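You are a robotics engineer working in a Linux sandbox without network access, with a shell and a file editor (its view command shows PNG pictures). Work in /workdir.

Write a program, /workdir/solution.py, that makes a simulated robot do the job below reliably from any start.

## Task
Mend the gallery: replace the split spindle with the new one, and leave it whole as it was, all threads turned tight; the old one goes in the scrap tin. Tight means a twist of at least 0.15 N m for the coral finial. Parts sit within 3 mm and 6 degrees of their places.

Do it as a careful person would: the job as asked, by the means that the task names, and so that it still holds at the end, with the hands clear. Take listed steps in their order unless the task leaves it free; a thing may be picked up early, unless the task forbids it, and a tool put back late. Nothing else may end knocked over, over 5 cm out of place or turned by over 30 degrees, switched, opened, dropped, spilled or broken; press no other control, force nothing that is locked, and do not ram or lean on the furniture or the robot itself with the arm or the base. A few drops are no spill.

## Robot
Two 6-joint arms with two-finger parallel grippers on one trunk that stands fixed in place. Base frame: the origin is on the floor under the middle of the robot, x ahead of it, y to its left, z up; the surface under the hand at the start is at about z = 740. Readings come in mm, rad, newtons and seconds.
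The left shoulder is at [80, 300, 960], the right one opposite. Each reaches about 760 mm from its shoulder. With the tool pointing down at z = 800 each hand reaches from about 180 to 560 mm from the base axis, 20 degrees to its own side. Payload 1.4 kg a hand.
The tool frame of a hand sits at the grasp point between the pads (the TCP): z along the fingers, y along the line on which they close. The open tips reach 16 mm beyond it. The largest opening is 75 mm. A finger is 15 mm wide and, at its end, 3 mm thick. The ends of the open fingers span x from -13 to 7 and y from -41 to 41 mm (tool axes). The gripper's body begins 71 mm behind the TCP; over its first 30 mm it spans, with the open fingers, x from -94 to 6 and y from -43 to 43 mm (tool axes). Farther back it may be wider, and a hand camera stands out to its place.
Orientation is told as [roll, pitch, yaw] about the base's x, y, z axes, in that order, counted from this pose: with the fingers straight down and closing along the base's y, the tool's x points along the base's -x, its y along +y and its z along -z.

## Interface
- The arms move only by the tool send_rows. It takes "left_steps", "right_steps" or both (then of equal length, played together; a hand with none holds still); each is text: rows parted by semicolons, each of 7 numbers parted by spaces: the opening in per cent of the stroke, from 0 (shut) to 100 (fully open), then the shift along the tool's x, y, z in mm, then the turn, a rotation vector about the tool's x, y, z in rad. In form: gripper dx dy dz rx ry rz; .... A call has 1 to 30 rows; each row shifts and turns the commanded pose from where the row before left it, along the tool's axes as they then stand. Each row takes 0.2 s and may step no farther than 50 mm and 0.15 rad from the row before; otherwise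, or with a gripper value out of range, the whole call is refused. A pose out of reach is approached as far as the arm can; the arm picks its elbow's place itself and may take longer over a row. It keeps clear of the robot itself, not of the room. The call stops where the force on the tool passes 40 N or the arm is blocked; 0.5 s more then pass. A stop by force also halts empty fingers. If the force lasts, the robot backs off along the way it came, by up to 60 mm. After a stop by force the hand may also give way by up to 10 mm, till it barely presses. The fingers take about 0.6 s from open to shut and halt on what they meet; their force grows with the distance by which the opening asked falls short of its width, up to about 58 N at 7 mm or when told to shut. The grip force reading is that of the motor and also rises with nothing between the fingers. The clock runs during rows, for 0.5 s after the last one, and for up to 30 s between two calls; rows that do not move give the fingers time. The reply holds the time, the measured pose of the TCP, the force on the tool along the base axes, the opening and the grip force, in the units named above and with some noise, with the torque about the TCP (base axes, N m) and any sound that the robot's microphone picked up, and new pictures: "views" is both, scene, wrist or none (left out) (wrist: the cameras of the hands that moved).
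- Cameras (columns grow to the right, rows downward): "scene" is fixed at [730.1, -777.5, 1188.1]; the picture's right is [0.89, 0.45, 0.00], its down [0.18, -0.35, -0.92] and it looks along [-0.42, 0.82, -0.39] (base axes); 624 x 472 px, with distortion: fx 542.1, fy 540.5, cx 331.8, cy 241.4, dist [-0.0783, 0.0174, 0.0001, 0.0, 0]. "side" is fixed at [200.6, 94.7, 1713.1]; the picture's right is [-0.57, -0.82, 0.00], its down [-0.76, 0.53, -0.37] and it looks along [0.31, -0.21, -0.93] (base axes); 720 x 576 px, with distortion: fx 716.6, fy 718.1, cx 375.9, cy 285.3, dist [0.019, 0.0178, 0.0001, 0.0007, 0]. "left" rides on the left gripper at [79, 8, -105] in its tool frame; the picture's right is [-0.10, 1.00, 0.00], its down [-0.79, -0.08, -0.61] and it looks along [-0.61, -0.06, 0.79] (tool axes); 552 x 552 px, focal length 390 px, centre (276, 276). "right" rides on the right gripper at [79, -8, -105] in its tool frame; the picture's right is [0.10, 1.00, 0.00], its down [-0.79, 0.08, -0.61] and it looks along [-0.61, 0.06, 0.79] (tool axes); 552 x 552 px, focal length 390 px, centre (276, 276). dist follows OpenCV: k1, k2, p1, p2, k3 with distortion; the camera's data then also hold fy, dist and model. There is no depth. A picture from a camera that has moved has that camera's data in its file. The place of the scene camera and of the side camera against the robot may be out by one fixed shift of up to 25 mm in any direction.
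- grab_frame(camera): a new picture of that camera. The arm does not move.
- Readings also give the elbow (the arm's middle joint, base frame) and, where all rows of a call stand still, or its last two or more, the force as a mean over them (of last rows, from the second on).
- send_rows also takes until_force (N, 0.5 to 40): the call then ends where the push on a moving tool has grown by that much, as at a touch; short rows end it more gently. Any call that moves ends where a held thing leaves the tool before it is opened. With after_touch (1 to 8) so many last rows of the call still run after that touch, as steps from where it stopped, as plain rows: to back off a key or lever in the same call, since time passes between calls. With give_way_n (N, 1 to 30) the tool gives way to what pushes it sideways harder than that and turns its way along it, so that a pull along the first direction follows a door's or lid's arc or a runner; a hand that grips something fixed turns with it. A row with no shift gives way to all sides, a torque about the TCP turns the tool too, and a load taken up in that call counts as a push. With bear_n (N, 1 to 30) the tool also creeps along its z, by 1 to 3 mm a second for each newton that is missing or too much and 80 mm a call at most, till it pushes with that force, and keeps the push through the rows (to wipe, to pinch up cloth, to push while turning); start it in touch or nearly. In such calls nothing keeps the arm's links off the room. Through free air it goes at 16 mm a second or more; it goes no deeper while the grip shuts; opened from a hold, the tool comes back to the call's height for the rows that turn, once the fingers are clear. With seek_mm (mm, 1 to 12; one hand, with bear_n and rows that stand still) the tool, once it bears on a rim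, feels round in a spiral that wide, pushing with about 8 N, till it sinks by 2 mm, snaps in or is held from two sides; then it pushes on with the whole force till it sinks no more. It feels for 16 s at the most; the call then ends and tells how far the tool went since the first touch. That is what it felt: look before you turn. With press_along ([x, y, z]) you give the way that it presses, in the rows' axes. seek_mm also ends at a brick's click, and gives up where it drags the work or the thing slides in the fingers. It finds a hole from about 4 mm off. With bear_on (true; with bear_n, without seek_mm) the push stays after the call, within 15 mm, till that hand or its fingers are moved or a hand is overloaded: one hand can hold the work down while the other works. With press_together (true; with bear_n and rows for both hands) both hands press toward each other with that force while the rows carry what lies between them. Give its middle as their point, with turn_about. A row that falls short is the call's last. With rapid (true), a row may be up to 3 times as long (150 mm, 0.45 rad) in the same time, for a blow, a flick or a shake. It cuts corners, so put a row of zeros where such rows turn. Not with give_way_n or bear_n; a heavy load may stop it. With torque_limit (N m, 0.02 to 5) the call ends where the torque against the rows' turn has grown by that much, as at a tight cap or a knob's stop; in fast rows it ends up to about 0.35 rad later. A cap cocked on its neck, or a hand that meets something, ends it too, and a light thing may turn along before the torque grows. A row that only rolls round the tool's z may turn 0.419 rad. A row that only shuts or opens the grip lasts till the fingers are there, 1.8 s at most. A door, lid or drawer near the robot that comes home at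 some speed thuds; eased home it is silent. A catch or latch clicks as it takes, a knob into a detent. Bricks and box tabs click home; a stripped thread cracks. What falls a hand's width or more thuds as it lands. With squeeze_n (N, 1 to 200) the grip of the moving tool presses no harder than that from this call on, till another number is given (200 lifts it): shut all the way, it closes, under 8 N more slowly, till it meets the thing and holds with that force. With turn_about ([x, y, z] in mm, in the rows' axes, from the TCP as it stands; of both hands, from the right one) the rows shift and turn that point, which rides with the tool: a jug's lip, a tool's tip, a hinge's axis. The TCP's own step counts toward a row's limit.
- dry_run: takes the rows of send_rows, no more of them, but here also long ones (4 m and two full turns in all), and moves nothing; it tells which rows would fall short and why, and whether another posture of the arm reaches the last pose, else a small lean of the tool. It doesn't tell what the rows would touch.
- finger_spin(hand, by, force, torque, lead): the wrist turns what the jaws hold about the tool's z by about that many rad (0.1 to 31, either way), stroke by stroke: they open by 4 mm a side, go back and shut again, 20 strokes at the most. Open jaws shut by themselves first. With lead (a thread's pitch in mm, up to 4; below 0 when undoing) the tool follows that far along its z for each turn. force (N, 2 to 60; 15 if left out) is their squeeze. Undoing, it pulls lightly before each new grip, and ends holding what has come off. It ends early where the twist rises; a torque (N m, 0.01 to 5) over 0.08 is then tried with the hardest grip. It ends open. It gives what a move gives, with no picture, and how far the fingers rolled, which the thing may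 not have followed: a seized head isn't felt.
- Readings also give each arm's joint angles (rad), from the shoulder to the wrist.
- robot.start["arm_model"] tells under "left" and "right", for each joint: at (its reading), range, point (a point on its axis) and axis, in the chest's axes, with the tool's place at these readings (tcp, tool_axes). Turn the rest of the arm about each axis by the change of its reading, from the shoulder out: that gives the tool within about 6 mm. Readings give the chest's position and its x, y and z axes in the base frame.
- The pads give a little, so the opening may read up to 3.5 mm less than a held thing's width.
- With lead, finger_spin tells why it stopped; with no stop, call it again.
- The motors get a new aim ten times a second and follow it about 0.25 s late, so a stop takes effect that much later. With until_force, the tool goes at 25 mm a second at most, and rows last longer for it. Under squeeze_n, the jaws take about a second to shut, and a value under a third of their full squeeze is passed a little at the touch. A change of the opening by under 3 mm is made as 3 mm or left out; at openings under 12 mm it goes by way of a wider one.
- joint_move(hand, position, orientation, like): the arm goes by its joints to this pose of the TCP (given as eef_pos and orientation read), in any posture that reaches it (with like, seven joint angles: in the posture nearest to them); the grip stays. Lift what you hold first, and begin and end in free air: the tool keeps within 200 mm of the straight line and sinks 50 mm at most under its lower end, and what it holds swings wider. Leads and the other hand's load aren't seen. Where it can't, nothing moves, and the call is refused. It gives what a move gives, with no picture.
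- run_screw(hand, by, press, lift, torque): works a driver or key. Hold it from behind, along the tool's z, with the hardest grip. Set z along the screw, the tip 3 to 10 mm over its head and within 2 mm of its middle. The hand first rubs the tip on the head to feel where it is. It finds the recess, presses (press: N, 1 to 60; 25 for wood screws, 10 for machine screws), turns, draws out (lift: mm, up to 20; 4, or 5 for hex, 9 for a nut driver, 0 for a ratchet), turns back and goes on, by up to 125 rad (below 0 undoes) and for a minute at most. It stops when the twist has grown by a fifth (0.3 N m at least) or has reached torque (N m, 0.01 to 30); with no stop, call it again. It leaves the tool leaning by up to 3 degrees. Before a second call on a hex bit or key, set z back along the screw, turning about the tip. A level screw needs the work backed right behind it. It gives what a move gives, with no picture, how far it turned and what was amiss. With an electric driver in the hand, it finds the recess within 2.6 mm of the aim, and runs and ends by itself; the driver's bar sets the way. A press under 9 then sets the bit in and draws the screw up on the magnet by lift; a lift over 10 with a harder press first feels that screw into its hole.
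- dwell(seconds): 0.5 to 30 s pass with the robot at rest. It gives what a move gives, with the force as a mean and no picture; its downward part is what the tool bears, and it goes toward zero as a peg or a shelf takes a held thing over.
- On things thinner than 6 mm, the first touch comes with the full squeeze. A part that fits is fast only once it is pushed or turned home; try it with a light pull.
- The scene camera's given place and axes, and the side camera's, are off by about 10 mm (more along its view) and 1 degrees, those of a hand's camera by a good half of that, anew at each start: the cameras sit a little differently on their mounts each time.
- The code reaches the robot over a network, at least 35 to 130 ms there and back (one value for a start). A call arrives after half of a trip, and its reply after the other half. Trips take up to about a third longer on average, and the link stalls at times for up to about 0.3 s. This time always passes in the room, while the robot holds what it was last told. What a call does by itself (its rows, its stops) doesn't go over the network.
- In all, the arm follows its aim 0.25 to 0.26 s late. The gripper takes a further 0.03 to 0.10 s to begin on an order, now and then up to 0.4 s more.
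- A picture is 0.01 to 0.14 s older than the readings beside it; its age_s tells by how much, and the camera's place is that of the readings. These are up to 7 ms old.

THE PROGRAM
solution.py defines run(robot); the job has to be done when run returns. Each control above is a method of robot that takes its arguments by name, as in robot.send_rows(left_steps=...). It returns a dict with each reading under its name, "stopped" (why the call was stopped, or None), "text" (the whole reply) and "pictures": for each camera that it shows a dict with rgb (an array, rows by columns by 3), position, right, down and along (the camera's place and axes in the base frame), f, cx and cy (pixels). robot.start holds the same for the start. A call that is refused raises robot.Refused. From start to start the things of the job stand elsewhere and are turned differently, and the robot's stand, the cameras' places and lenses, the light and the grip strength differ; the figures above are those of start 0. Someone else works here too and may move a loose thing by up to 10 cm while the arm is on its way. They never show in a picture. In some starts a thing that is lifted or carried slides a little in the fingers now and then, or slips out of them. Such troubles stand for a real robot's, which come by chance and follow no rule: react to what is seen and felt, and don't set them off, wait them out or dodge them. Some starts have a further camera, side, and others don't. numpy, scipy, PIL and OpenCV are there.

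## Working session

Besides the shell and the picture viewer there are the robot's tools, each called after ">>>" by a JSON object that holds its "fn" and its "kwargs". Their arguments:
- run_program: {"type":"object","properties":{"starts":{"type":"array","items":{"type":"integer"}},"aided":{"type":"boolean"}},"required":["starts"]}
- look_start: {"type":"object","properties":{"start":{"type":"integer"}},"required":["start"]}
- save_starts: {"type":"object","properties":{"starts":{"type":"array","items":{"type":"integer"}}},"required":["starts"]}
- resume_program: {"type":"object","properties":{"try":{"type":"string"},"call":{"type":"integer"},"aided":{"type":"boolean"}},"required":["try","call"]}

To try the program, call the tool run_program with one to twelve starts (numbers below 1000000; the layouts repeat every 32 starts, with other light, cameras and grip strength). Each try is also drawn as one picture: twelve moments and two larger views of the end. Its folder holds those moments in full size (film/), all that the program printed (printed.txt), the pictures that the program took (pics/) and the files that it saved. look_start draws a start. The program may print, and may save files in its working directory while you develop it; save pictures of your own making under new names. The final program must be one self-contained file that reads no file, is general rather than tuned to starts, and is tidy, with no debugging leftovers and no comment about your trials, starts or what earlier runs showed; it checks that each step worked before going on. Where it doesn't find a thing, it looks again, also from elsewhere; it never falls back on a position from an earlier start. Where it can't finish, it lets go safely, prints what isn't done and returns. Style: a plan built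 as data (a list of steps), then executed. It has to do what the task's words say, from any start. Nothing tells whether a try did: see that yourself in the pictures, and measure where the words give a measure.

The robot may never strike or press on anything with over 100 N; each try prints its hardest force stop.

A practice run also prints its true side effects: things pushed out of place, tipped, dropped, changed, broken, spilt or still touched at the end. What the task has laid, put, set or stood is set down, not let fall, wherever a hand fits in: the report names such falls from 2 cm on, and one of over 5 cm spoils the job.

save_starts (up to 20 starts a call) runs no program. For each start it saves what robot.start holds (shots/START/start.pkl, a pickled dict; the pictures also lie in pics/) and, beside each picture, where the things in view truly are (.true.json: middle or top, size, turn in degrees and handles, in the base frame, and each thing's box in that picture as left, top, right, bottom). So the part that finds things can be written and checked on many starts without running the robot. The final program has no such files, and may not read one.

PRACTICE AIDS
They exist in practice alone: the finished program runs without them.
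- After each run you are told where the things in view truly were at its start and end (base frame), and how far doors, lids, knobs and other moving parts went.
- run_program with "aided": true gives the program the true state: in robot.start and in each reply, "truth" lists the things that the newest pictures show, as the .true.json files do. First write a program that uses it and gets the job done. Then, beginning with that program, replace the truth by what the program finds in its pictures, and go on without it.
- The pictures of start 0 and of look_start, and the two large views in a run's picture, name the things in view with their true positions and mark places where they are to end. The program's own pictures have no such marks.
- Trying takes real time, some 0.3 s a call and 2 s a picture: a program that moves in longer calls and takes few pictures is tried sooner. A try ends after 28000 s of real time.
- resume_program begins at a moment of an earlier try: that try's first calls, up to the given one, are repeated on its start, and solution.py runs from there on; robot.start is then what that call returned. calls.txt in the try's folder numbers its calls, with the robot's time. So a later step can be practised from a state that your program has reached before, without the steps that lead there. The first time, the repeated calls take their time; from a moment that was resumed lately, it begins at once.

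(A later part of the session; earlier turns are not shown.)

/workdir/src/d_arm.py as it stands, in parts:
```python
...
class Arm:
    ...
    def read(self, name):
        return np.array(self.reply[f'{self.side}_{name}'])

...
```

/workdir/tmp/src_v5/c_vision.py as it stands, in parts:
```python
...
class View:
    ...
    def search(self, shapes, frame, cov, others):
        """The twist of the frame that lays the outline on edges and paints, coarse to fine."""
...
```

```bash
cd /workdir; cat lg.py; ls runs | grep 024; for s in 296 298 307 311; do echo "== $s"; grep -E "=====|TROUBLE|DROP|drag|turn up|spot|GIVE" runs/024_start$s/log.txt | cut -c1-220 | awk '/===== 7/,/===== 8/' | head -24; done
```

```text
import sys,re,glob
# lg.py RUN from to [v]: compact log
d=glob.glob(f'/workdir/runs/*{sys.argv[1]}')[-1] if not sys.argv[1][:3].isdigit() or '_' not in sys.argv[1] else '/workdir/runs/'+sys.argv[1].replace('_','_start')
a=int(sys.argv[2]) if len(sys.argv)>2 else 0;b=int(sys.argv[3]) if len(sys.argv)>3 else 9999
v=len(sys.argv)>4
c=0
for l in open(d+'/log.txt'):
    m=re.match(r'\[(\d+) (\d+)s \d+r\](.*)',l)
    if m: c=int(m.group(1));l=f'{c} {m.group(3).strip()}'+(f' t{m.group(2)}' if '=====' in l else '')
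    if not a<=c<=b: continue
    if ' fit v' in l and not v:
        if float(re.search(r'share ([\d.]+)',l).group(1))>0.7: continue
    if 'TRUE spindle' in l and not v: continue
    l=re.sub(r'-?\d+\.\d+',lambda x:x.group(0) if abs(float(x.group(0)))<1 and len(x.group(0))<6 else f'{float(x.group(0)):.1f}',l)
    l=re.sub(r' +',' ',l).replace('[ ','[').replace(' ]',']').replace("{'rapid': True}",'R').rstrip()
    print(l[:220])
024_start288
024_start289
024_start290
024_start291
024_start292
024_start294
024_start295
024_start296
024_start298
024_start301
024_start307
024_start311
== 296
[192 470s 956r] ===== 7 take_off ['cap']
[201 492s 986r] TROUBLE stopped in row 11 (right hand): the held thing left the tool; the commanded pose is now the measured one ['attempt', 'take_off', 'fetch', 'take', 'lift', 'g', 'sd', 'go']
[210 519s 1028r]   spot cap [  0.     0.   118.45] 0.0 [ -0.15   1.48 113.5   -0.28  -0.07   0.  ] 0.9683544303797469
[217 532s 1050r]   DROP cap row 11 of 18 at [  -7.05 -133.23   54.77]
[219 538s 1056r] TROUBLE induced drop ['attempt', 'take_off', 'set_down', 'bring', 'travel', 'g']
[228 566s 1117r]   spot cap [ -10.22 -103.82   13.7 ] 90.00000000000041 [-10.23 -99.37  13.52  88.23   0.13   0.05] 0.90625
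[228 566s 1126r]   drag right [  0. -12.   0.]
[231 582s 1145r] r g<drag 19 pad [ -18.85 -108.73   38.46] err [-1.09  7.24 10.05] F [0.7 0.6 4.5] [-0.01  0.02  0.03] op 0.0 39.0 
[232 585s 1148r] r g<drag 8 pad [ -19.2  -106.84   79.92] err [-0.38  1.87  1.48] F [-0.1  0.6 -0.1] [ 0.05 -0.01 -0.01] op 0.0 39.1 
[238 608s 1194r]   spot cap [ -10.28 -103.61   13.7 ] 90.000000000001 [-10.29 -99.17  13.55  88.1    0.11   0.02] 0.9109947643979057
[238 608s 1207r]   drag right [  0. -12.   0.]
[241 625s 1225r] r g<drag 19 pad [ -19.54 -108.12   38.91] err [-1.74  7.55 10.5 ] F [ 0.9 -0.5  3.6] [ 0.02 -0.01  0.03] op 0.0 42.7 
[242 628s 1229r] r g<drag 9 pad [ -18.46 -107.08   79.28] err [1.05 1.03 0.39] F [ 0.3 -0.7 -0.2] [ 0.01  0.   -0.01] op 0.0 43.0 
[248 653s 1291r]   spot cap [ -10.57 -103.56   13.7 ] 90.00000000000013 [-10.57 -99.11  13.47  88.25   0.01  -0.01] 0.8924731182795699
[248 653s 1302r]   drag right [  0. -12.   0.]
[251 670s 1319r] r g<drag 19 pad [ -20.41 -106.87   38.97] err [-2.29  8.79 10.56] F [0.9 0.  4.6] [0.   0.03 0.  ] op 0.0 42.2 
[252 672s 1323r] r g<drag 9 pad [ -20.25 -105.54   79.43] err [0.13 1.34 0.48] F [-0.4  0.  -0.4] [0.02 0.03 0.  ] op 0.0 42.3 
[258 693s 1354r]   spot cap [ -10.54 -104.27   13.7 ] 89.9999999999961 [-10.56 -99.82  14.02  89.35   0.23   0.07] 0.8944444444444445
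[258 693s 1367r]   drag right [  0. -12.   0.]
[261 710s 1385r] r g<drag 19 pad [ -19.77 -110.07   38.75] err [-1.71  5.98 10.34] F [1.2 0.4 4.6] [ 0.07 -0.01 -0.02] op 0.0 43.5 
[262 712s 1388r] r g<drag 8 pad [ -20.34 -109.09   80.6 ] err [-0.6   0.96  1.87] F [1.3 0.2 0.1] [-0.02  0.01 -0.01] op 0.0 42.5 
[268 740s 1468r]   spot cap [ -10.97 -103.87   13.7 ] 90.00000000000102 [-10.96 -99.42  13.7   88.29  -0.17  -0.01] 0.95
[268 740s 1490r]   drag right [  0. -12.   0.]
[271 758s 1508r] r g<drag 19 pad [ -20.93 -107.72   39.02] err [-2.42  7.93 10.61] F [1.1 0.3 5.2] [ 0.02  0.   -0.02] op 0.0 39.7 
== 298
[208 517s 987r] ===== 7 take_off ['cap']
[218 538s 1016r]   DROP cap row 10 of 18 at [   4.28 -146.88   80.45]
[220 543s 1024r] TROUBLE induced drop ['attempt', 'take_off', 'set_down', 'bring', 'travel', 'g']
[229 570s 1078r]   spot cap [   2.29 -118.74    9.71] 26.831460175906937 [   2.25 -120.75    5.74  -26.69    0.49   -0.21] 0.8670212765957447
[229 570s 1102r]   drag right [  0. -12.   0.]
[232 592s 1126r] r g<drag 19 pad [  -7.11 -117.04   24.92] err [-2.13 12.26  9.39] F [ 2.3 -0.5  5. ] [-0.03  0.01  0.02] op 0.0 40.9 
[233 594s 1132r] r g<drag 9 pad [  -5.71 -116.94   65.64] err [1.33 0.15 0.76] F [-0.3  0.8 -0.6] [ 0.03 -0.01  0.01] op 0.0 40.9 
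[239 618s 1170r]   spot cap [   2.08 -118.21    9.17] 26.818939756874364 [   2.06 -120.22    5.2   -26.68    0.19   -0.55] 0.8387096774193549
[239 618s 1201r]   drag right [  0. -12.   0.]
[242 640s 1224r] r g<drag 19 pad [  -7.66 -115.93   24.44] err [-2.47 13.27  9.45] F [3.5 0.2 4.9] [-0.04  0.04  0.03] op 0.0 42.5 
[243 642s 1228r] r g<drag 9 pad [  -5.79 -116.03   64.55] err [ 1.83 -0.07  0.13] F [ 0.   1.2 -0.2] [-0.05 -0.02  0.04] op 0.0 42.0 
[249 668s 1293r]   spot cap [   2.36 -118.68    9.53] 27.255109438110726 [   2.33 -120.72    5.57  -27.11    0.27   -0.45] 0.8494623655913979
[249 668s 1306r]   drag right [  0. -12.   0.]
[252 687s 1327r] r g<drag 19 pad [  -6.51 -116.14   24.47] err [-1.61 13.27  9.11] F [ 2.9 -0.9  3.4] [-0.01  0.01  0.02] op 0.0 43.3 
[253 690s 1333r] r g<drag 9 pad [  -4.64 -116.68   64.62] err [ 1.82 -0.47  0.18] F [-0.7  0.3 -1.2] [-0.01  0.    0.  ] op 0.0 43.0 
[259 713s 1381r]   spot cap [   2.68 -118.57    9.37] 27.268669986215826 [   2.65 -120.61    5.41  -27.13    0.27   -0.47] 0.8532608695652174
[259 713s 1434r]   drag right [  0. -12.   0.]
[262 738s 1463r] r g<drag 19 pad [  -6.18 -116.83   24.67] err [-1.59 12.7   9.47] F [ 3.  -0.3  4.2] [-0.03  0.02 -0.01] op 0.0 39.3 
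[263 740s 1466r] r g<drag 9 pad [  -4.96 -117.02   64.69] err [ 1.17 -0.15  0.05] F [-0.9  0.5 -3.3] [ 0.03 -0.03  0.  ] op 0.0 39.3 
[269 766s 1535r]   spot cap [   3.   -118.95    9.71] 27.515641429397338 [   2.96 -121.01    5.76  -27.37    0.38   -0.36] 0.8655913978494624
[269 766s 1582r]   drag right [  0. -12.   0.]
[272 790s 1610r] r g<drag 19 pad [  -6.08 -116.38   24.36] err [-1.83 13.24  8.81] F [3.  0.8 3.9] [-0.05 -0.02  0.05] op 0.0 41.2 
[273 792s 1616r] r g<drag 8 pad [  -4.93 -117.21   65.47] err [ 1.14 -0.78  1.13] F [-0.8  0.  -0.5] [ 0.02 -0.02  0.  ] op 0.0 41.3 
[279 818s 1684r]   spot cap [   3.17 -118.67    9.41] 27.462869906374745 [   3.14 -120.72    5.46  -27.32    0.24   -0.51] 0.8586956521739131
== 307
[279 728s 1370r] ===== 7 take_off ['cap']
[286 741s 1394r]   DROP cap row 11 of 18 at [   2.68 -156.46   65.8 ]
[288 747s 1400r] TROUBLE induced drop ['attempt', 'take_off', 'set_down', 'bring', 'travel', 'g']
[297 776s 1472r]   spot cap [  -0.13 -116.22    8.45] 23.75619883292195 [  -0.14 -118.01    4.38  -23.63    0.28    0.53] 0.8034682080924855
[297 776s 1506r]   drag right [  0. -12.   0.]
[300 799s 1529r] r g<drag 19 pad [  -9.94 -115.37   22.93] err [-2.52 11.73  8.79] F [0.8 0.3 6.4] [0.   0.12 0.04] op 0.0 41.2 
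[301 801s 1532r] r g<drag 8 pad [  -9.2  -112.91   64.38] err [0.73 2.41 1.45] F [ 0.8  0.6 -0.8] [0.01 0.02 0.  ] op 0.0 41.0 
[307 826s 1604r]   spot cap [  -1.74 -116.18    8.46] 23.511064651813996 [  -1.74 -117.96    4.38  -23.39    0.03    0.09] 0.7616279069767442
[307 826s 1642r]   drag right [  0. -12.   0.]
[310 849s 1669r] r g<drag 19 pad [ -11.79 -115.88   23.2 ] err [-2.79 11.08  9.06] F [2.  0.4 6.7] [ 0.    0.02 -0.03] op 0.0 40.6 
[311 851s 1673r] r g<drag 8 pad [ -12.57 -114.91   64.35] err [-0.8   0.98  1.16] F [-0.1  0.1 -1. ] [ 0.    0.02 -0.05] op 0.0 41.0 
[317 878s 1754r]   spot cap [  -0.03 -116.52    7.85] 25.322393507809533 [  -0.07 -118.42    3.83  -25.18    0.68    0.74] 0.7732558139534884
[317 878s 1790r]   drag right [  0. -12.   0.]
[320 902s 1816r] r g<drag 19 pad [ -10.29 -115.76   22.88] err [-2.92 11.27  9.29] F [ 2.3 -0.4  5.8] [-0.04  0.05 -0.01] op 0.0 41.2 
[321 904s 1818r] r g<drag 9 pad [  -9.44 -114.31   63.53] err [0.84 1.44 0.65] F [-1.1  0.4  0.1] [ 0.    0.02 -0.01] op 0.0 41.6 
[327 929s 1871r]   spot cap [  -0.32 -116.12    8.37] 23.49331643751666 [  -0.33 -117.89    4.29  -23.37    0.18    0.46] 0.791907514450867
[327 929s 1888r]   drag right [  0. -12.   0.]
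[330 954s 1916r] r g<drag 19 pad [ -10.   -115.89   22.95] err [-2.38 11.09  8.9 ] F [2.4 0.3 6.5] [-0.07  0.02  0.  ] op 0.0 40.3 
[331 956s 1921r] r g<drag 8 pad [ -10.07 -112.8    65.09] err [-0.05  3.02  2.13] F [-0.8  0.7 -1.6] [-0.02 -0.03  0.01] op 0.0 40.8 
[337 982s 2006r]   spot cap [  -1.75 -116.36    8.6 ] 23.612732133827734 [  -1.75 -118.14    4.52  -23.49   -0.03    0.03] 0.7906976744186046
[337 982s 2046r]   drag right [  0. -12.   0.]
[340 1006s 2073r] r g<drag 19 pad [ -11.6  -116.1    23.19] err [-2.55 10.94  8.91] F [0.8 0.7 5.5] [-0.06  0.05  0.04] op 0.0 40.5 
[341 1009s 2077r] r g<drag 8 pad [ -10.76 -114.77   64.05] err [0.84 1.33 0.86] F [0.5 0.  0.2] [0.   0.01 0.01] op 0.0 41.2 
[347 1032s 2129r]   spot cap [  -0.2  -116.11    8.37] 23.58088525378506 [  -0.21 -117.89    4.29  -23.46    0.2     0.47] 0.7790697674418605
== 311
[246 610s 1182r] ===== 7 take_off ['cap']
[255 627s 1212r]   DROP cap row 7 of 18 at [ -8.24 -91.57 116.29]
[257 632s 1216r] TROUBLE induced drop ['attempt', 'take_off', 'set_down', 'bring', 'travel', 'g']
[266 660s 1281r]   spot cap [ -4.67 -59.8   44.45] 0.0 [ -4.69 -59.8   39.09  -0.01   0.35  -0.29] 0.9153439153439153
[266 660s 1293r]   drag right [  0. -12.   0.]
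[269 672s 1307r] r g<drag 19 pad [ -6.64 -58.77  61.74] err [-1.93 10.18  9.95] F [ 0.5 -0.9  3.2] [0.01 0.   0.02] op 0.0 39.8 
[270 674s 1311r] r g<drag 9 pad [ -6.58 -57.54 103.34] err [0.05 1.25 1.62] F [-0.4  0.5 -1.2] [0.03 0.01 0.03] op 0.0 40.1 
[276 700s 1374r]   spot cap [ -6.01 -60.8   44.45] 0.0 [ -6.02 -60.82  39.48  -0.21   0.13  -0.58] 0.8440860215053764
[276 700s 1376r]   drag right [  0. -12.   0.]
[279 712s 1390r] r g<drag 19 pad [ -6.95 -58.7   61.58] err [-1.   10.74  9.77] F [1.8 0.  1.7] [-0.01  0.    0.02] op 0.0 40.3 
[280 714s 1393r] r g<drag 9 pad [ -6.74 -57.46 103.83] err [0.26 1.28 2.27] F [ 1.7  0.7 -1.1] [-0.01  0.01  0.02] op 0.0 40.8 
[286 742s 1457r]   spot cap [ -5.95 -60.99  44.45] 0.0 [ -5.96 -61.01  39.43  -0.24   0.09  -0.62] 0.8624338624338624
[286 742s 1470r]   drag right [  0. -12.   0.]
[289 754s 1487r] r g<drag 19 pad [ -7.21 -59.25  61.8 ] err [-1.6  10.58 10.02] F [ 1.1 -0.3  4.4] [ 0.   -0.01  0.01] op 0.0 40.3 
[290 757s 1491r] r g<drag 9 pad [ -6.36 -57.51 103.28] err [0.86 1.76 1.51] F [ 0.2  0.9 -0.4] [-0.03  0.    0.01] op 0.0 40.9 
[296 784s 1571r]   spot cap [ -5.71 -61.13  44.45] 0.0 [ -5.72 -61.14  39.34  -0.15   0.14  -0.56] 0.8465608465608465
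[296 784s 1583r]   drag right [  0. -12.   0.]
[299 796s 1599r] r g<drag 19 pad [ -7.07 -58.71  61.68] err [-1.49 11.19  9.88] F [ 1.2 -0.5  2.9] [-0.04  0.04 -0.04] op 0.0 40.0 
[300 798s 1602r] r g<drag 9 pad [ -6.22 -56.46 103.36] err [0.85 2.27 1.69] F [0.2 1.1 0.2] [-0.01 -0.03 -0.02] op 0.0 39.6 
[306 826s 1667r]   spot cap [ -5.83 -61.33  44.45] 0.0 [ -5.84 -61.34  39.35  -0.08   0.06  -0.66] 0.8518518518518519
[306 826s 1671r]   drag right [  0. -12.   0.]
[309 838s 1685r] r g<drag 19 pad [ -6.79 -59.06  61.64] err [-1.25 11.16  9.83] F [ 0.6 -0.5  3.9] [ 0.02 -0.01  0.01] op 0.0 40.7 
[310 841s 1688r] r g<drag 9 pad [ -6.01 -58.14 102.99] err [0.76 0.96 1.39] F [ 0.2  0.7 -0.8] [0.02 0.   0.01] op 0.0 41.3 
[316 871s 1768r]   spot cap [ -4.37 -61.3   44.45] 1.4787793334710982e-06 [ -4.4  -61.3   39.04  -0.1    0.3   -0.38] 0.8994708994708994
```

```bash
cd /workdir; cat src/a_geometry.py | sed -n 1,223p; cat dev/t24.py; cat dev/ed.py; cat dev/par.sh
```

```text
"""Replace the split spindle of the dresser gallery and put the gallery together again.

Lengths are in mm. Poses are 4x4 matrices in the gallery frame: its origin lies on the work
board under the middle spindle, x runs along the rail to the right, y away from the robot, z up.
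Each arm learns where it truly is in that frame by fitting the outlines of the things to the
pictures of its hand camera.
"""
from dataclasses import dataclass
from itertools import product

import cv2
import numpy as np
from numpy.linalg import inv, norm
from scipy.spatial import ConvexHull
from scipy.spatial.transform import Rotation


class Trouble(Exception):
    """A step has not worked."""


# ---------------------------------------------------------------- poses

SAME = np.eye(4)
DOWN = np.diag([-1.0, 1.0, -1.0, 1.0])


def twist(x):
    """The poses for shifts and rotation vectors, six numbers each."""
    x = np.array(x, float)
    pose = np.tile(SAME, x.shape[:-1] + (1, 1))
    turns = Rotation.from_rotvec(x[..., 3:].reshape(-1, 3)).as_matrix()
    pose[..., :3, :3] = turns.reshape(x.shape[:-1] + (3, 3))
    pose[..., :3, 3] = x[..., :3]
    return pose


def untwist(pose):
    turns = Rotation.from_matrix(pose[..., :3, :3].reshape(-1, 3, 3)).as_rotvec()
    return np.concatenate([pose[..., :3, 3], turns.reshape(pose.shape[:-2] + (3,))], -1)


def shift(x=0, y=0, z=0):
    return twist(np.stack(np.broadcast_arrays(x, y, z, 0, 0, 0), -1))


def turn(x=0, y=0, z=0):
    """A turn by a rotation vector in degrees."""
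    return twist(np.radians(np.stack(np.broadcast_arrays(0, 0, 0, x, y, z), -1)))


def carry(pose, points):
    """The points, given in the pose's own frame, as they lie in the outer frame."""
    points = np.asarray(points, float)
    offset = pose[..., :3, 3] if points.ndim == 1 else pose[..., None, :3, 3]
    return points @ np.swapaxes(pose[..., :3, :3], -1, -2) + offset


def grid(*values):
    """All combinations of the values, as one array for each."""
    return np.reshape(np.meshgrid(*values), (len(values), -1))


def unit(v):
    return v / np.maximum(norm(v, axis=-1, keepdims=True), 1e-9)


def spread(mm, degrees):
    """The covariance of a pose with these standard deviations."""
    return np.diag(np.r_[np.ones(3) * mm, np.ones(3) * np.radians(degrees)] ** 2)


def bearing(direction):
    return np.degrees(np.arctan2(direction[1], direction[0]))


def lean(pose):
    """The angle between the pose's z and the vertical, in degrees."""
    return np.degrees(np.arccos(np.clip(pose[..., 2, 2], -1, 1)))


def lying(pose):
    return lean(pose) > 30


# ---------------------------------------------------------------- solids
# outline() gives rows of: point, tangent, outward direction, and 1 for a crease between two faces.
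# hit() gives how far each ray runs before it meets the solid, gap() how far points lie outside it.

class Hull:
    """A convex solid. Its long edges are sampled more thinly, since they tell less."""

    def __init__(self, corners, paint, thinning=2):
        self.paint, self.thinning = paint, thinning
        self.corners = corners = np.array(corners, float)
        hull = ConvexHull(corners)
        normals = hull.equations[:, :3]
        self.planes = np.unique(hull.equations.round(6), axis=0)
        self.low, self.high = corners.min(0), corners.max(0)
        self.edges = [(*corners[np.delete(hull.simplices[i], k)], normals[i], normals[j])
                      for i, near in enumerate(hull.neighbors) for k, j in enumerate(near)
                      if i < j and normals[i] @ normals[j] < 0.9999]

    def outline(self, eye, pitch):
        rows = [np.zeros((0, 10))]
        for a, b, n, m in self.edges:
            f, g = n @ unit(eye - a), m @ unit(eye - a)
            crease = min(f, g) > 0
            if max(f, g) <= 0 or crease and (n @ m > 0.3 or min(f, g) < 0.1):
                continue
            count = max(1, int(norm(b - a) / pitch / (self.thinning if norm(b - a) > 100 else 1)))
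            outward = n + m if crease else n * abs(g) + m * abs(f)
            rows.append(np.c_[a + np.outer((np.arange(count) + 0.5) / count, b - a),
                              np.tile(np.r_[unit(b - a), unit(outward), crease], (count, 1))])
        return np.vstack(rows)

    def hit(self, eye, rays):
        slope = rays @ self.planes[:, :3].T
        t = -(self.planes @ np.r_[eye, 1]) / np.where(abs(slope) < 1e-9, 1e-9, slope)
        near = np.where(slope <= -1e-9, t, -np.inf).max(1)
        far = np.where(slope > -1e-9, t, np.inf).min(1)
        return np.where((near < far) & (near > 0), near, np.inf)

    def gap(self, points):
        return (points @ self.planes[:, :3].T + self.planes[:, 3]).max(-1)


def box(xs, ys, zs, paint, thinning=2):
    return Hull([(x, y, z) for x in xs for y in ys for z in zs], paint, thinning)


class Lathe:
    """A solid turned about its z, from a profile of (radius, height) that runs upward."""

    def __init__(self, profile, paint):
        self.paint = paint
        self.profile = np.array([(0, profile[0][1]), *profile, (0, profile[-1][1])], float)
        along = unit(np.diff(self.profile, axis=0))
        self.normals = np.c_[along[:, 1], -along[:, 0]]
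        self.corners = carry(turn(z=np.arange(0, 360, 15)), np.insert(self.profile, 1, 0, axis=1)).reshape(-1, 3)
        radius = self.profile[:, 0].max()
        self.low = np.array([-radius, -radius, profile[0][1]])
        self.high = np.array([radius, radius, profile[-1][1]])

    def outline(self, eye, pitch):
        away, bearing = np.hypot(*eye[:2]) + 1e-9, np.arctan2(eye[1], eye[0])

        def spun(section, angles):
            r, z = np.atleast_2d(section).T
            angles = angles + bearing
            return np.column_stack(np.broadcast_arrays(r * np.cos(angles), r * np.sin(angles), z))

        rows = [np.zeros((0, 10))]
        for a, b, n in zip(self.profile, self.profile[1:], self.normals):
            level, count = n @ (a - [0, eye[2]]), round(norm(b - a) / pitch)
            if count and abs(level) < abs(n[0]) * away:
                line = a + np.outer((np.arange(count) + 0.5) / count, b - a)
                for side in (1, -1):
                    angles = np.full(count, side * np.arccos(level / (n[0] * away)))
                    rows.append(np.c_[spun(line, angles), spun(unit(b - a), angles),
                                      spun(n, angles), np.zeros(count)])
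        for a, n, m in zip(self.profile[1:], self.normals, self.normals[1:]):
            if n[0] * m[1] > n[1] * m[0]:
                count = max(8, int(2 * np.pi * a[0] / pitch))
                angles = (np.arange(count) + 0.5) * 2 * np.pi / count
                ring, below, above = spun(a, angles), spun(n, angles), spun(m, angles)
                f, g = ((eye - ring) * below).sum(1), ((eye - ring) * above).sum(1)
                outward = unit(below * abs(g)[:, None] + above * abs(f)[:, None])
                rows.append(np.c_[ring, spun([1, 0], angles + np.pi / 2), outward,
                                  np.zeros(count)][f * g < 0])
        return np.vstack(rows)

    def hit(self, eye, rays):
        starts, ends = self.profile[:-1], self.profile[1:]
        low, high = np.minimum(starts, ends).T - 0.01, np.maximum(starts, ends).T + 0.01
        nr, nz = self.normals.T
        u, w = (self.normals * starts).sum(1) - nz * eye[2], -np.outer(rays[:, 2], nz)
        dd = (rays[:, :2] ** 2).sum(1, keepdims=True)
        de, ee = rays[:, :2] @ eye[:2, None], eye[:2] @ eye[:2]
        a, b, c = nr ** 2 * dd - w * w, nr ** 2 * de - u * w, nr ** 2 * ee - u * u
        a = np.where(abs(a) < 1e-12, 1e-12, a)
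        square = b * b - a * c
        t = (np.multiply.outer([1, -1], np.sqrt(np.maximum(square, 0))) - b) / a
        r, z = np.sqrt(np.maximum(dd * t * t + 2 * de * t + ee, 0)), eye[2] + t * rays[:, 2:]
        met = (square > -1e-6) & (t > 0) & (r > low[0]) & (r < high[0]) & (z > low[1]) & (z < high[1])
        return np.where(met, t, np.inf).min((0, 2))

    def gap(self, points):
        r, z = norm(points[:, :2], axis=1), points[:, 2]
        radius = np.interp(z, self.profile[1:-1, 1], self.profile[1:-1, 0])
        return np.maximum(r - radius, np.maximum(self.low[2] - z, z - self.high[2]))


def moved(pose, shapes):
    """Shapes are pairs of a solid and its pose."""
    return [(solid, pose @ own) for solid, own in shapes]


def cast(shapes, rays):
    """For rays from the origin: how far they run, and the index of the shape that they meet."""
    depth, which = np.full(len(rays), np.inf), np.full(len(rays), -1)
    for index, (solid, pose) in enumerate(shapes):
        middle, radius = carry(pose, (solid.low + solid.high) / 2), norm(solid.high - solid.low) / 2
        near = np.flatnonzero(middle @ middle - np.maximum(rays @ middle, 0) ** 2 < radius ** 2 + 1)
        if len(near):
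            t = solid.hit(inv(pose)[:3, 3], rays[near] @ pose[:3, :3])
            first = t < depth[near]
            depth[near[first]], which[near[first]] = t[first], index
    return depth, which


def clearance(shapes, poses, balls, enough=30.0):
    """For each pose: how far its balls (x, y, z, radius) stay from the shapes."""
    points = carry(poses, balls[:, :3])
    gaps = np.full(points.shape[:-1], np.inf)
    for solid, pose in shapes:
        reach = abs(pose[:3, :3]) @ (solid.high - solid.low) / 2 + enough + balls[:, 3:]
        near = (abs(points - carry(pose, (solid.low + solid.high) / 2)) < reach).all(-1)
        if near.any():
            gaps[near] = np.minimum(gaps[near], solid.gap(carry(inv(pose), points[near])))
    return np.minimum((gaps - balls[:, 3]).min(-1), enough)


"""offline: can the recorded drops be picked and righted? t24.py names half"""
from snaps import *
R={**pickle.load(open('/workdir/tmp/poses_fin0.pkl','rb')),**pickle.load(open('/workdir/tmp/poses_fin1.pkl','rb'))}
want,half=sys.argv[1].split(','),int(sys.argv[2])
class Done(Exception): pass
def ht(a,P):
    y=P[:3,1];h=np.degrees(np.arctan2(-y[0],y[1]));return f"{a.side[0]}{h:.0f}/{np.degrees(np.arctan2(-P[2,0],-P[2,2])):.0f}/{np.degrees(np.arcsin(P[2,1])):.0f}"
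def take(s,part,arm,pose,grip,caution=1.):
    arm.opening=part.kind.span(grip)+14*caution;up=m.way_out(arm,part,m.inv(part.pose)@pose@grip)
    out.append(f'take {ht(arm,pose@grip)} c{caution} @{m.carry(grip,m.PAD).round().astype(int)}'+(f' up{up[:2].round(1)}' if abs(up[:2]).max()>0 else ''));S.grip=grip;S.arm=arm
    if S.stage: raise Done
m.Job.take=take
def lg(*a):
    if a[0]=='  turn up': S.stage=('up',a[2],sys._getframe(1).f_locals['stage'])
    if a[0]=='  drag': S.stage=('drag',a[2]);raise Done
m.log=lg
def topple(k,st):
    if k.long:
        r=np.degrees(np.arctan2(*st[2,1:3]));lim=np.degrees(np.arctan2(k.width,k.solid.high[2]));r2=0 if abs(r)<lim else np.sign(r)*90 if abs(r)<180-lim else 180
        return m.shift(*m.carry(st,k.middle)[:2],m.carry(st,k.solid.corners)[:,2].min())@k.resting(m.turn(z=m.bearing(st[:,0]))@m.turn(x=r2))
    l=m.lean(st);l2={m.FINIAL:0 if l<21 else 80 if l<110 else 137,m.COLLAR:0 if l<74 else 90 if l<92 else 180}.get(k,90)
    return m.shift(*m.carry(st,k.middle)[:2],m.carry(st,k.solid.corners)[:,2].min())@k.resting(m.turn(z=m.bearing(st[:,2]))@m.turn(y=l2))
for i,(tag,name,fs) in enumerate(c for c in cases() if any(w in c[1] or w==c[0] for w in want)):
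    if half<2 and i%2!=half or tag not in R: continue
    job,arm,part,x=load_snap(fs[-1],False);t0=time.process_time()
    for n,p in job.parts.items():
        p.lost=False
        if p is part or p.seated or n=='tin': continue
        p.pose=m.shift(*{'right finial':(265,-140,0),'right collar':(330,-140,0),'left finial':(-330,-170,0),'left collar':(-380,-170,0),'cap':m.ON_BATTENS[0],'rail':m.ON_CAP[0],'new spindle':(265,-20,4),'split spindle':(-300,20,-60)}[n])
    part.pose=job.scene.settled(part,R[tag]);part.astray=True;out=[tag,name,m.carry(part.pose,part.kind.middle).round().astype(int),'L%.0f'%m.lean(part.pose),'h%.0f'%m.bearing(part.pose[:,0 if part.kind.long else 2])];ok=False
    for k in range(4):
        S.stage=None
        try:
            if 'split' in name: job.fetch(part,m.carry(job.parts['tin'].pose,(0,0,4)),m.best_laying)
            else: job.fetch(part,part.home)
            ok=True;break
        except Done:
            if S.stage[0]=='drag': part.pose=job.scene.levelled(part,m.shift(*S.stage[1])@part.pose) if S.stage[1][1] else m.shift(*S.stage[1])@part.pose;out.append(f'DRAG{S.stage[1][:2]}')
            else: st=S.stage[2];out.append(f'UP{S.stage[1]} {ht(S.arm,st@S.grip)} {st[:2,3].round()};');part.pose=topple(part.kind,st)
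        except m.Trouble as e: break
    if not ok or len(out)>6 or 'c1.0' not in out[-1] or len(sys.argv)>3: print('ok ' if ok else 'BAD',*out,f'{time.process_time()-t0:.0f}s',flush=True)
    else: print('plain')
def sub(f,a,b,n=1):
    f=F[f];s=open(f).read();assert s.count(a)>=1,(f,a);open(f,'w').write(s.replace(a,b) if n==0 else s.replace(a,b,n))
def cut(f,a,z,b):
    f=F[f];s=open(f).read();i=s.index(a);j=s.index(z,i) if z else len(s);open(f,'w').write(s[:i]+b+s[j:])
import glob
F={f.split('/')[-1][0]:f for f in glob.glob('/workdir/src/*.py')}
#!/bin/bash
export OMP_NUM_THREADS=1; timeout 570 python3 $1 $2 0 $3 > /tmp/g0.txt 2>&1 & timeout 570 python3 $1 $2 1 $3 > /tmp/g1.txt 2>&1; wait
cat /tmp/g0.txt /tmp/g1.txt | grep -c ^plain; cat /tmp/g0.txt /tmp/g1.txt | grep -v ^plain | tr -s ' '
```

```bash
cd /workdir; cat > /tmp/sl.py <<'E'
import glob,re
for f in sorted(glob.glob('/workdir/runs/*/log.txt')):
    L=open(f).read().split('\n');step='';last=-99;n=0;pos='';tk=0;ntk=0
    for i,l in enumerate(L):
        if '=====' in l and 'end' not in l: step=l.split('=====')[1][:32]
        if 'DROP' in l: last=i
        mm=re.search(r'pad \[(.*?)\]',l)
        if mm: pos=mm.group(1)
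        if '!!' in l and 'left the tool' in l and i-last>4:
            nxt=[re.search(r'pad \[(.*?)\]',x) for x in L[i:i+12]];nxt=[x.group(1) for x in nxt if x][:1]
            print(f.split('/')[-2],l[:14],step,re.search(r'row \d+',l).group(0),re.sub(r'\s+',' ',pos),'|',re.findall(r"'(\w+)'",L[i+1])[2:-2])
E
python3 /tmp/sl.py; ls runs | wc -l
```

```text
010_start96 [231 522s 1035  12 put_on ['rail'] real 1011 row 7  -0.02 -150.73 30.94 | []
010_start99 [58 148s 269r]  4 take_off ['right collar', (85 row 3 142.16 -3.26 136.85 | []
017_start193 [432 758s 1553  13 put_on ['cap'] real 1489 row 8  -6.12 -154.65 11.75 | ['fetch', 'take']
017_start194 [500 804s 1803  12 put_on ['rail'] real 1392 row 11  -16.24 -104.47 70.65 | []
017_start199 [645 1129s 243  17 screw_on ['right finial'] re row 11 -79.42 -81.77 84.51 | ['bring', 'travel']
021_start259 [69 182s 430r]  4 take_off ['right collar', [(- row 9 140.02 0.21 163.33 | ['set_down', 'bring', 'travel']
021_start265 [217 519s 1278  11 put_on ['new spindle'] real  row 12 264.91 -22.24 68.01 | ['bring', 'travel']
021_start269 [385 850s 1825  16 put_on ['right collar'] real row 15  267.99 -139.3 35.73 | ['bring', 'travel']
023_start258 [232 546s 819r  take_off ['cap'] 0 row 7  1.09 0.7 120.06 | []
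023_start259 [76 212s 299r]  take_off ['right collar'] 0 row 17 140.09 0.42 164.85 | []
024_start291 [73 200s 393r]  flip row 6 148.38 -5.66 132.05 | []
024_start292 [346 882s 1420  4 take_off ['right collar'] row 2 238.79 -95.95 91.46 | ['g']
024_start295 [164 419s 819r  5 unscrew ['left finial'] row 9 -245.38 -144.82 15.44 | ['take_off', 'fetch', 'take', 'lift', 'g']
024_start296 [201 492s 986r  7 take_off ['cap'] row 11  0.2 0.22 120.12 | ['fetch', 'take', 'lift', 'g']
101
```

```bash
cd /workdir; for s in 290 292 294; do echo "== $s"; grep -E "=====|TROUBLE|DROP|  drag|turn up|spot|GIVE" runs/024_start$s/log.txt | sed -E "s/ [0-9]+s [0-9]+r\]//; s/\[ *-?[0-9. e-]+\] [0-9.]+$//; s/'attempt', //; s/([0-9]\.[0-9])[0-9]+/\1/g; s/ +/ /g" | cut -c1-150 | awk '/===== 3/,/===== 7/' | uniq -f1 | head -42; done
```

```text
== 290
[15 ===== 3 unscrew ['right finial']
[56 DROP right finial row 6 of 39 at [144.5 -91.5 174.1]
[58 TROUBLE induced drop ['unscrew', 'set_down', 'bring', 'travel', 'g']
[68 spot right finial [142.2 -58.0 57. ] 0.0 
[82 ===== 4 take_off ['right collar']
[89 DROP right collar row 9 of 22 at [223.1 -53.3 134.0]
[91 TROUBLE induced drop ['take_off', 'set_down', 'bring', 'travel', 'g']
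[100 spot right collar [176.2 -32.8 3.3 ] 180.0 
[100 drag right [ 0. -12. 0.]
[110 spot right collar [177.9 -31.1 3.3 ] 179.9 
[110 TROUBLE no hand can move the right collar ['take_off', 'fetch']
[119 GIVE UP
[123 ===== 5 unscrew ['left finial']
[180 ===== 6 take_off ['left collar']
[192 ===== 7 take_off ['cap']
== 292
[16 ===== 3 unscrew ['right finial']
[82 ===== 4 take_off ['right collar']
[93 TROUBLE the fingers have missed the right collar ['take_off', 'fetch', 'take']
[103 spot right collar [140. 0. 126.5] 0.0 
[110 DROP right collar row 5 of 17 at [146.1 -26.3 153.3]
[112 TROUBLE induced drop ['take_off', 'set_down', 'bring', 'travel', 'g']
[184 spot right collar [ 295.4 -176.0 2.0] 31.9 
[188 TROUBLE the right collar is not where it should be ['take_off', 'fetch', 'take', 'confirm']
[285 TROUBLE there is no place to look from ['take_off', 'part', 'locate', '<genexpr>', 'views_of', 'best_of']
[307 spot right collar [ 200. -164.8 11.5] 120.5 
[307 turn up right 65.0 [110. -69.1 50.6 ] 1.0 1.0
[320 TROUBLE the right collar does not sit in the fingers ['take_off', 'fetch', '<genexpr>', 'turn_up', 'take', 'check_load']
[320 GIVE UP
[324 TROUBLE the hand cannot put the right collar there ['put_away', 'set_down', 'bring', 'best_of']
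[340 TROUBLE the right collar is stuck ['put_away', 'recover', 'lift']
[346 TROUBLE stopped in row 2 (right hand): the held thing left the tool; the commanded pose is now the measured one ['recover', 'g', 'sd', 'go']
[349 ===== 5 unscrew ['left finial']
[389 DROP left finial row 14 of 43 at [-148.6 -70.5 132.0]
[391 TROUBLE induced drop ['unscrew', 'set_down', 'bring', 'travel', 'g']
[400 spot left finial [-146.1 -64.2 57. ] 0.0 
[416 ===== 6 take_off ['left collar']
[428 ===== 7 take_off ['cap']
== 294
[15 ===== 3 unscrew ['right finial']
[54 DROP right finial row 22 of 40 at [ 201.3 -141.1 118.2]
[56 TROUBLE induced drop ['unscrew', 'set_down', 'bring', 'travel', 'g']
[65 spot right finial [ 199.4 -135.5 16.8 ] 8.5e-07 
[81 ===== 4 take_off ['right collar']
[93 ===== 5 unscrew ['left finial']
[138 ===== flip
[138 turn up left 110.0 [-259.1 -113.1 12.4 ] 1.0 1.0
[157 ===== 6 take_off ['left collar']
[163 spot left collar [-262.3 -105.9 3.3 ] 180.0 
[163 turn up left 85.0 [106.9 -67.7 51.6] 1.0 0.5
[174 TROUBLE the fingers have missed the left collar ['take_off', 'fetch', '<genexpr>', 'turn_up', 'take']
[184 spot left collar [-231.7 -132.1 3.3 ] 180.0 
[184 turn up left 85.0 [106.9 -67.7 51.6] 1.0 0.5
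[195 TROUBLE the fingers have missed the left collar ['take_off', 'fetch', '<genexpr>', 'turn_up', 'take']
[205 spot left collar [-231.7 -132. 3.3 ] 179.9 
[205 turn up left 85.0 [106.9 -67.7 51.6] 1.0 0.5
[216 TROUBLE the fingers have missed the left collar ['take_off', 'fetch', '<genexpr>', 'turn_up', 'take']
[226 spot left collar [-231.7 -132.0 3.3 ] 179.9 
[226 turn up left 85.0 [106.9 -67.7 51.6] 1.0 0.5
[237 TROUBLE the fingers have missed the left collar ['take_off', 'fetch', '<genexpr>', 'turn_up', 'take']
[247 spot left collar [-231.6 -132.0 3.3 ] 179.9 
[247 turn up left 85.0 [106.9 -67.7 51.6] 1.0 0.5
[258 TROUBLE the fingers have missed the left collar ['take_off', 'fetch', '<genexpr>', 'turn_up', 'take']
[258 GIVE UP
[263 ===== 7 take_off ['cap']
```

```bash
cd /workdir; python3 lg.py 024_294 163 196 | cut -c1-200; grep -l "===== flip" runs/024*/log.txt
```

```text
163 fit v61 brass 3 share 0.68 n 139 off [0.21 -0.16 0.17 -7.4 -5.7 -1.3]
163 fit v61 brass 3 share 0.00 n 0 off None
163 fit v61 brass 3 share 0.00 n 0 off None
163 fit v61 brass 3 share 0.00 n 0 off None
163 fit v61 brass 3 share 0.00 n 0 off None
163 fit v61 brass 3 share 0.00 n 0 off None
163 fit v61 brass 3 share 0.44 n 143 off [0.37 -0.86 0.55 -6.5 3.8 4.2]
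163 examine [118.9 88.9 14.1 12.9 12.4 10.6 16.1 -3.2] 237.6 279.0
163 spot left collar [-262.4 -106.0 3.3] 180.0 [-262.4 -106.0 7.3 1.6 178.6 0.68] 0.8
163 turn up left 85.0 [107.0 -67.7 51.7] 1.0 0.55
164 l g<travel 24 pad [-264.0 -102.0 44.4] err [-0.52 -0.83 -0.04] F [-0.2 0.3 -0.9] [-0.01 -0.01 0.02] op 37.6 0.1
165 fit v62 wood 11 share 0.00 n 0 off None
165 confirm left collar [-263.2 -107.9 6.8 -1.6 -179.1 0.]
166 l g<take 11 pad [-264.2 -105.5 17.4] err [0.21 -2.3 8.0] F [0.3 -0.4 6.1] [0.28 -0.37 -0.07] op 37.6 0.1
167 fit v63 teal 23 share 0.00 n 0 off None
167 fit v63 wood 11 share 0.00 n 0 off None
167 confirm left collar [-263.5 -107.7 6.8 -1.6 -179.1 0.]
168 l g<take 10 pad [-263.7 -102.2 17.6] err [1.2 -0.36 10.9] F [-0.8 0.8 4.2] [-0.06 -0.32 0.01] op 37.6 0.1
169 fit v64 teal 23 share 0.00 n 0 off None
169 fit v64 wood 11 share 0.00 n 0 off None
169 confirm left collar [-263.4 -107.6 6.8 -1.6 -179.1 0.]
170 l g<take 10 pad [-263.2 -102.4 17.5] err [1.8 -0.4 13.6] F [-0.6 -0.4 7.] [0.08 -0.46 -0.04] op 37.6 0.0
171 fit v65 teal 23 share 0.00 n 0 off None
171 fit v65 wood 11 share 0.00 n 0 off None
171 confirm left collar [-263.2 -107.5 6.8 -1.6 -179.1 0.]
172 l g<take 10 pad [-263.3 -102.4 17.9] err [2.1 -0.32 16.8] F [-0.6 0.5 9.4] [0.05 -0.54 0.] op 37.6 0.0
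173 fit v66 teal 23 share 0.00 n 0 off None
173 fit v66 wood 11 share 0.00 n 0 off None
173 confirm left collar [-263.4 -107.4 6.8 1.6 179.1 -0.]
174 l g<take 1 pad [-262.0 -101.5 17.3] err [3.3 0.6 16.2] F [-0.1 -0.7 6.8] [0.09 -0.44 0.02] op 9.6 1.3 {'squeeze_n': 200}
174 TROUBLE the fingers have missed the left collar ['attempt', 'take_off', 'fetch', '<genexpr>', 'turn_up', 'take']
177 l g<withdraw 1 pad [-261.4 -101.7 19.2] err [4. -1.1 20.2] F [0.1 -0.5 1.1] [0.07 -0.08 -0.03] op 40.2 0.1 {'squeeze_n': 200}
178 l g<withdraw 9 pad [-260.3 -102.2 59.3] err [1.1 -0.45 0.1] F [-0.1 -0.1 -0.1] [0.01 0. 0.] op 40.2 0.0
179 l g<travel 24 pad [-392.5 -140.3 146.7] err [0.72 -0.15 -0.07] F [0.9 0.2 0.6] [0. 0. 0.03] op 75.0 0.1
180 TRUE brass collar [-232. -132. 3.] tilt 180 yaw 211.0
180 fit v67 brass 3 share 0.19 n 87 off [5.0 -0.39 0. -0. -0. 0.]
180 fit v67 brass 3 share 0.61 n 21 off [1.6 -0.12 0.15 0.4 3.3 0.09]
180 fit v67 brass 3 share 0.60 n 70 off [0.95 1.4 0.13 -11.1 -8.1 -0.63]
180 fit v67 brass 3 share 0.62 n 22 off [1.8 1.7 0.15 3.7 2.8 0.17]
180 fit v67 brass 3 share 0.68 n 73 off [-1.0 1.7 -0.09 -14.2 12.7 2.6]
180 fit v67 brass 3 share 0.00 n 0 off None
180 fit v67 brass 3 share 0.67 n 28 off [0.99 0.2 0.1 0.03 -0.72 0.46]
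180 fit v67 brass 3 share 0.59 n 62 off [-0.7 0.34 -0.06 2.8 0.71 4.8]
180 fit v67 brass 3 share 0.42 n 38 off [-1.8 -2.6 -0.24 -0.48 -7.5 3.3]
180 fit v67 brass 3 share 0.55 n 29 off [0.9 4.6 0.11 1.2 -1.5 -0.37]
180 fit v67 brass 3 share 0.44 n 78 off [3.0 -2.0 0.09 8.4 -3.6 -3.5]
180 fit v67 brass 3 share 0.59 n 62 off [-0.7 0.34 -0.06 2.8 0.71 4.8]
180 fit v67 brass 3 share 0.25 n 95 off [1.4 0.79 0.08 5.2 -1.2 -1.2]
180 fit v67 brass 3 share 0.50 n 26 off [-0.85 0.67 -0.06 -0.79 -1.6 -0.07]
180 fit v67 brass 3 share 0.57 n 26 off [-0.74 -3.1 -0.03 2.8 -2.8 0.73]
180 fit v67 brass 3 share 0.47 n 28 off [-1. 3.8 -0.06 -3.4 -2.0 -0.08]
180 fit v67 brass 3 share 0.65 n 76 off [2.4 -1.5 0.02 -11.3 -7.8 -0.67]
180 fit v67 brass 3 share 0.50 n 24 off [-0.73 7.9 -0.08 -7.1 -1.4 -0.19]
181 l g<travel 23 pad [-235.3 -112.1 82.6] err [0.72 0.13 0.08] F [0.2 0.3 -0.3] [0.03 -0.03 0.] op 75.0 0.0
182 fit v68 brass 3 share 0.44 n 59 off [3.3 2.0 -1.3 0.91 -1.8 -2.6]
182 fit v68 brass 3 share 0.40 n 147 off [9.3 -0.01 -2.6 0.32 -0.17 -0.15]
182 fit v68 brass 3 share 0.45 n 112 off [10.4 1.1 -2.5 -3.6 -1.6 3.8]
182 fit v68 brass 3 share 0.57 n 54 off [-0.79 -0.08 0.56 -0.99 -1.3 0.19]
182 fit v68 brass 3 share 0.66 n 90 off [-1.2 0.04 0.5 -5.9 -5.2 5.5]
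183 l g<travel 21 pad [-227.1 -134.9 85.5] err [1.7 -1.1 0.39] F [0.8 -0.7 -0.6] [0.01 -0.01 0.] op 75.0 0.2
184 fit v69 brass 3 share 0.00 n 0 off None
184 fit v69 brass 3 share 0.32 n 141 off [-1.2 0.69 -0.53 -0. 9.1 1.]
184 fit v69 brass 3 share 0.64 n 119 off [0.32 0.03 -0.53 -4.0 -8.3 -5.4]
184 fit v69 brass 3 share 0.48 n 138 off [2.1 -1.2 2.0 -10.9 1.7 6.9]
184 fit v69 brass 3 share 0.00 n 0 off None
184 fit v69 brass 3 share 0.00 n 0 off None
184 examine [115.6 114.9 6.9 -30.9 83.4 -2.1 10.4 20.5] 233.5 272.0
184 spot left collar [-231.7 -132.1 3.3] 180.0 [-231.8 -132.1 7.2 8.0 177.9 -0.4] 0.8
184 turn up left 85.0 [107.0 -67.7 51.7] 1.0 0.55
185 l g<travel 26 pad [-234.3 -127.8 44.8] err [0.56 0.61 0.39] F [2.1 0.3 -0.1] [0.03 0.02 -0.05] op 37.0 0.0
186 confirm left collar [-231.8 -132.4 6.8 -8.1 -178.9 0.]
187 l g<take 11 pad [-234.0 -130.8 22.2] err [0.94 -2.1 12.7] F [-1.8 0.1 10.] [0.53 -1.0 0.14] op 36.8 0.0
188 confirm left collar [-231.7 -132.7 6.8 -8.1 -178.9 0.]
189 l g<take 10 pad [-233.3 -130.2 23.2] err [1.9 -1.9 16.5] F [-2.2 0.5 11.4] [0.6 -1.1 0.22] op 36.8 0.0
190 confirm left collar [-231.6 -132.6 6.8 -8.1 -178.9 0.]
191 l g<take 10 pad [-233.4 -129.2 23.1] err [2.2 -1.6 19.2] F [-2.5 0.6 14.] [0.74 -1.3 0.27] op 36.8 0.0
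192 confirm left collar [-231.5 -132.6 6.8 -8.1 -178.9 0.]
193 l g<take 10 pad [-233.1 -129.8 23.3] err [3. -2.7 22.2] F [-2.8 1.2 15.4] [0.79 -1.5 0.25] op 36.8 0.1
194 confirm left collar [-231.3 -132.7 6.8 -8.1 -178.9 -0.]
195 l g<take 1 pad [-226.2 -122.5 22.5] err [9.7 4.7 21.3] F [-0.1 -1.2 14.8] [0.8 -1.2 -0.04] op 9.6 0.8 {'squeeze_n': 200}
195 TROUBLE the fingers have missed the left collar ['attempt', 'take_off', 'fetch', '<genexpr>', 'turn_up', 'take']
runs/024_start288/log.txt
runs/024_start289/log.txt
runs/024_start291/log.txt
runs/024_start294/log.txt
runs/024_start295/log.txt
runs/024_start296/log.txt
runs/024_start298/log.txt
runs/024_start307/log.txt
runs/024_start311/log.txt
```

```bash
cd /workdir; cat > ev.sh <<'E'
#!/bin/bash
# ev.sh RUN_start from to: events
grep -E "=====|TROUBLE|DROP|  drag|  push|turn up|spot|GIVE" runs/${1/_/_start}/log.txt | sed -E "s/ [0-9]+s [0-9]+r\]//; s/\[ *-?[0-9. e-]+\] [0-9.]+$//; s/'attempt', //; s/([0-9])\.[0-9]*/\1/g; s/ +/ /g; s/\['.*'([a-z_]+)', '([a-z_]+)'\]$/\1.\2/; s/stopped in row//; s/; the commanded.*one//" | cut -c2-130 | awk "/===== $2/,/===== $3/" | grep -v "induced drop" | uniq -f1 | head -${4:-30}
E
chmod +x ev.sh; for s in 288 289 291 295 296 298 307 311; do echo "== $s"; ./ev.sh 024_$s flip "[57]" 22; done
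```

```text
== 288
68 ===== flip
68 turn up right 110 [ 186 -140 12 ] 1 1
86 ===== 4 take_off ['right collar']
92 spot right collar [ 193 -140 3 ] 180 
92 turn up right 85 [-112 -68 51] 1 1
116 spot right collar [-101 -48 43 ] 180 
116 turn up right 65 [-112 -68 50 ] 1 1
140 spot right collar [-119 -72 43 ] 1e-06 
160 ===== 5 unscrew ['left finial']
== 289
227 ===== flip
227 turn up left 110 [ -0 -62 52 ] 1 1
241 ===== 6 take_off ['left collar']
247 spot left collar [ 3 -72 43 ] 180 
247 turn up left 65 [ 0 -69 50 ] 0 0
271 spot left collar [ 2 -76 43 ] 8e-07 
288 ===== 7 take_off ['cap']
== 291
60 ===== flip
60 turn up right 110 [ 186 -140 12 ] 1 1
73 TROUBLE flip  6 (right hand): the held thing left the tool
77 ===== 4 take_off ['right collar']
83 spot right collar [140 0 126] 0 
95 ===== 5 unscrew ['left finial']
== 295
60 ===== flip
60 turn up right 110 [ 186 -140 12 ] 1 1
72 TROUBLE flip the fingers have missed the right collar
76 ===== 4 take_off ['right collar']
82 spot right collar [140 0 126] 0 
94 ===== 5 unscrew ['left finial']
== 296
84 ===== flip
84 turn up right 110 [ 186 -140 12 ] 1 1
95 TROUBLE flip the fingers have missed the right collar
99 ===== 4 take_off ['right collar']
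105 spot right collar [140 0 126] 0 
119 ===== 5 unscrew ['left finial']
== 298
179 ===== flip
179 turn up left 110 [-258 -112 12 ] 1 1
186 TROUBLE flip the fingers have missed the left collar
190 ===== 6 take_off ['left collar']
196 spot left collar [-140 0 126] 0 
208 ===== 7 take_off ['cap']
== 307
61 ===== flip
61 turn up right 110 [ 186 -140 12 ] 1 1
72 TROUBLE flip the fingers have missed the right collar
76 ===== 4 take_off ['right collar']
82 spot right collar [140 0 126] 0 
95 ===== 5 unscrew ['left finial']
== 311
109 ===== flip
109 turn up right 110 [107 -64 52 ] 1 1
126 ===== 4 take_off ['right collar']
132 spot right collar [115 -69 43 ] 180 
132 turn up right 65 [-112 -68 50 ] 1 1
156 spot right collar [-121 -69 43 ] 0 
172 ===== 5 unscrew ['left finial']
```

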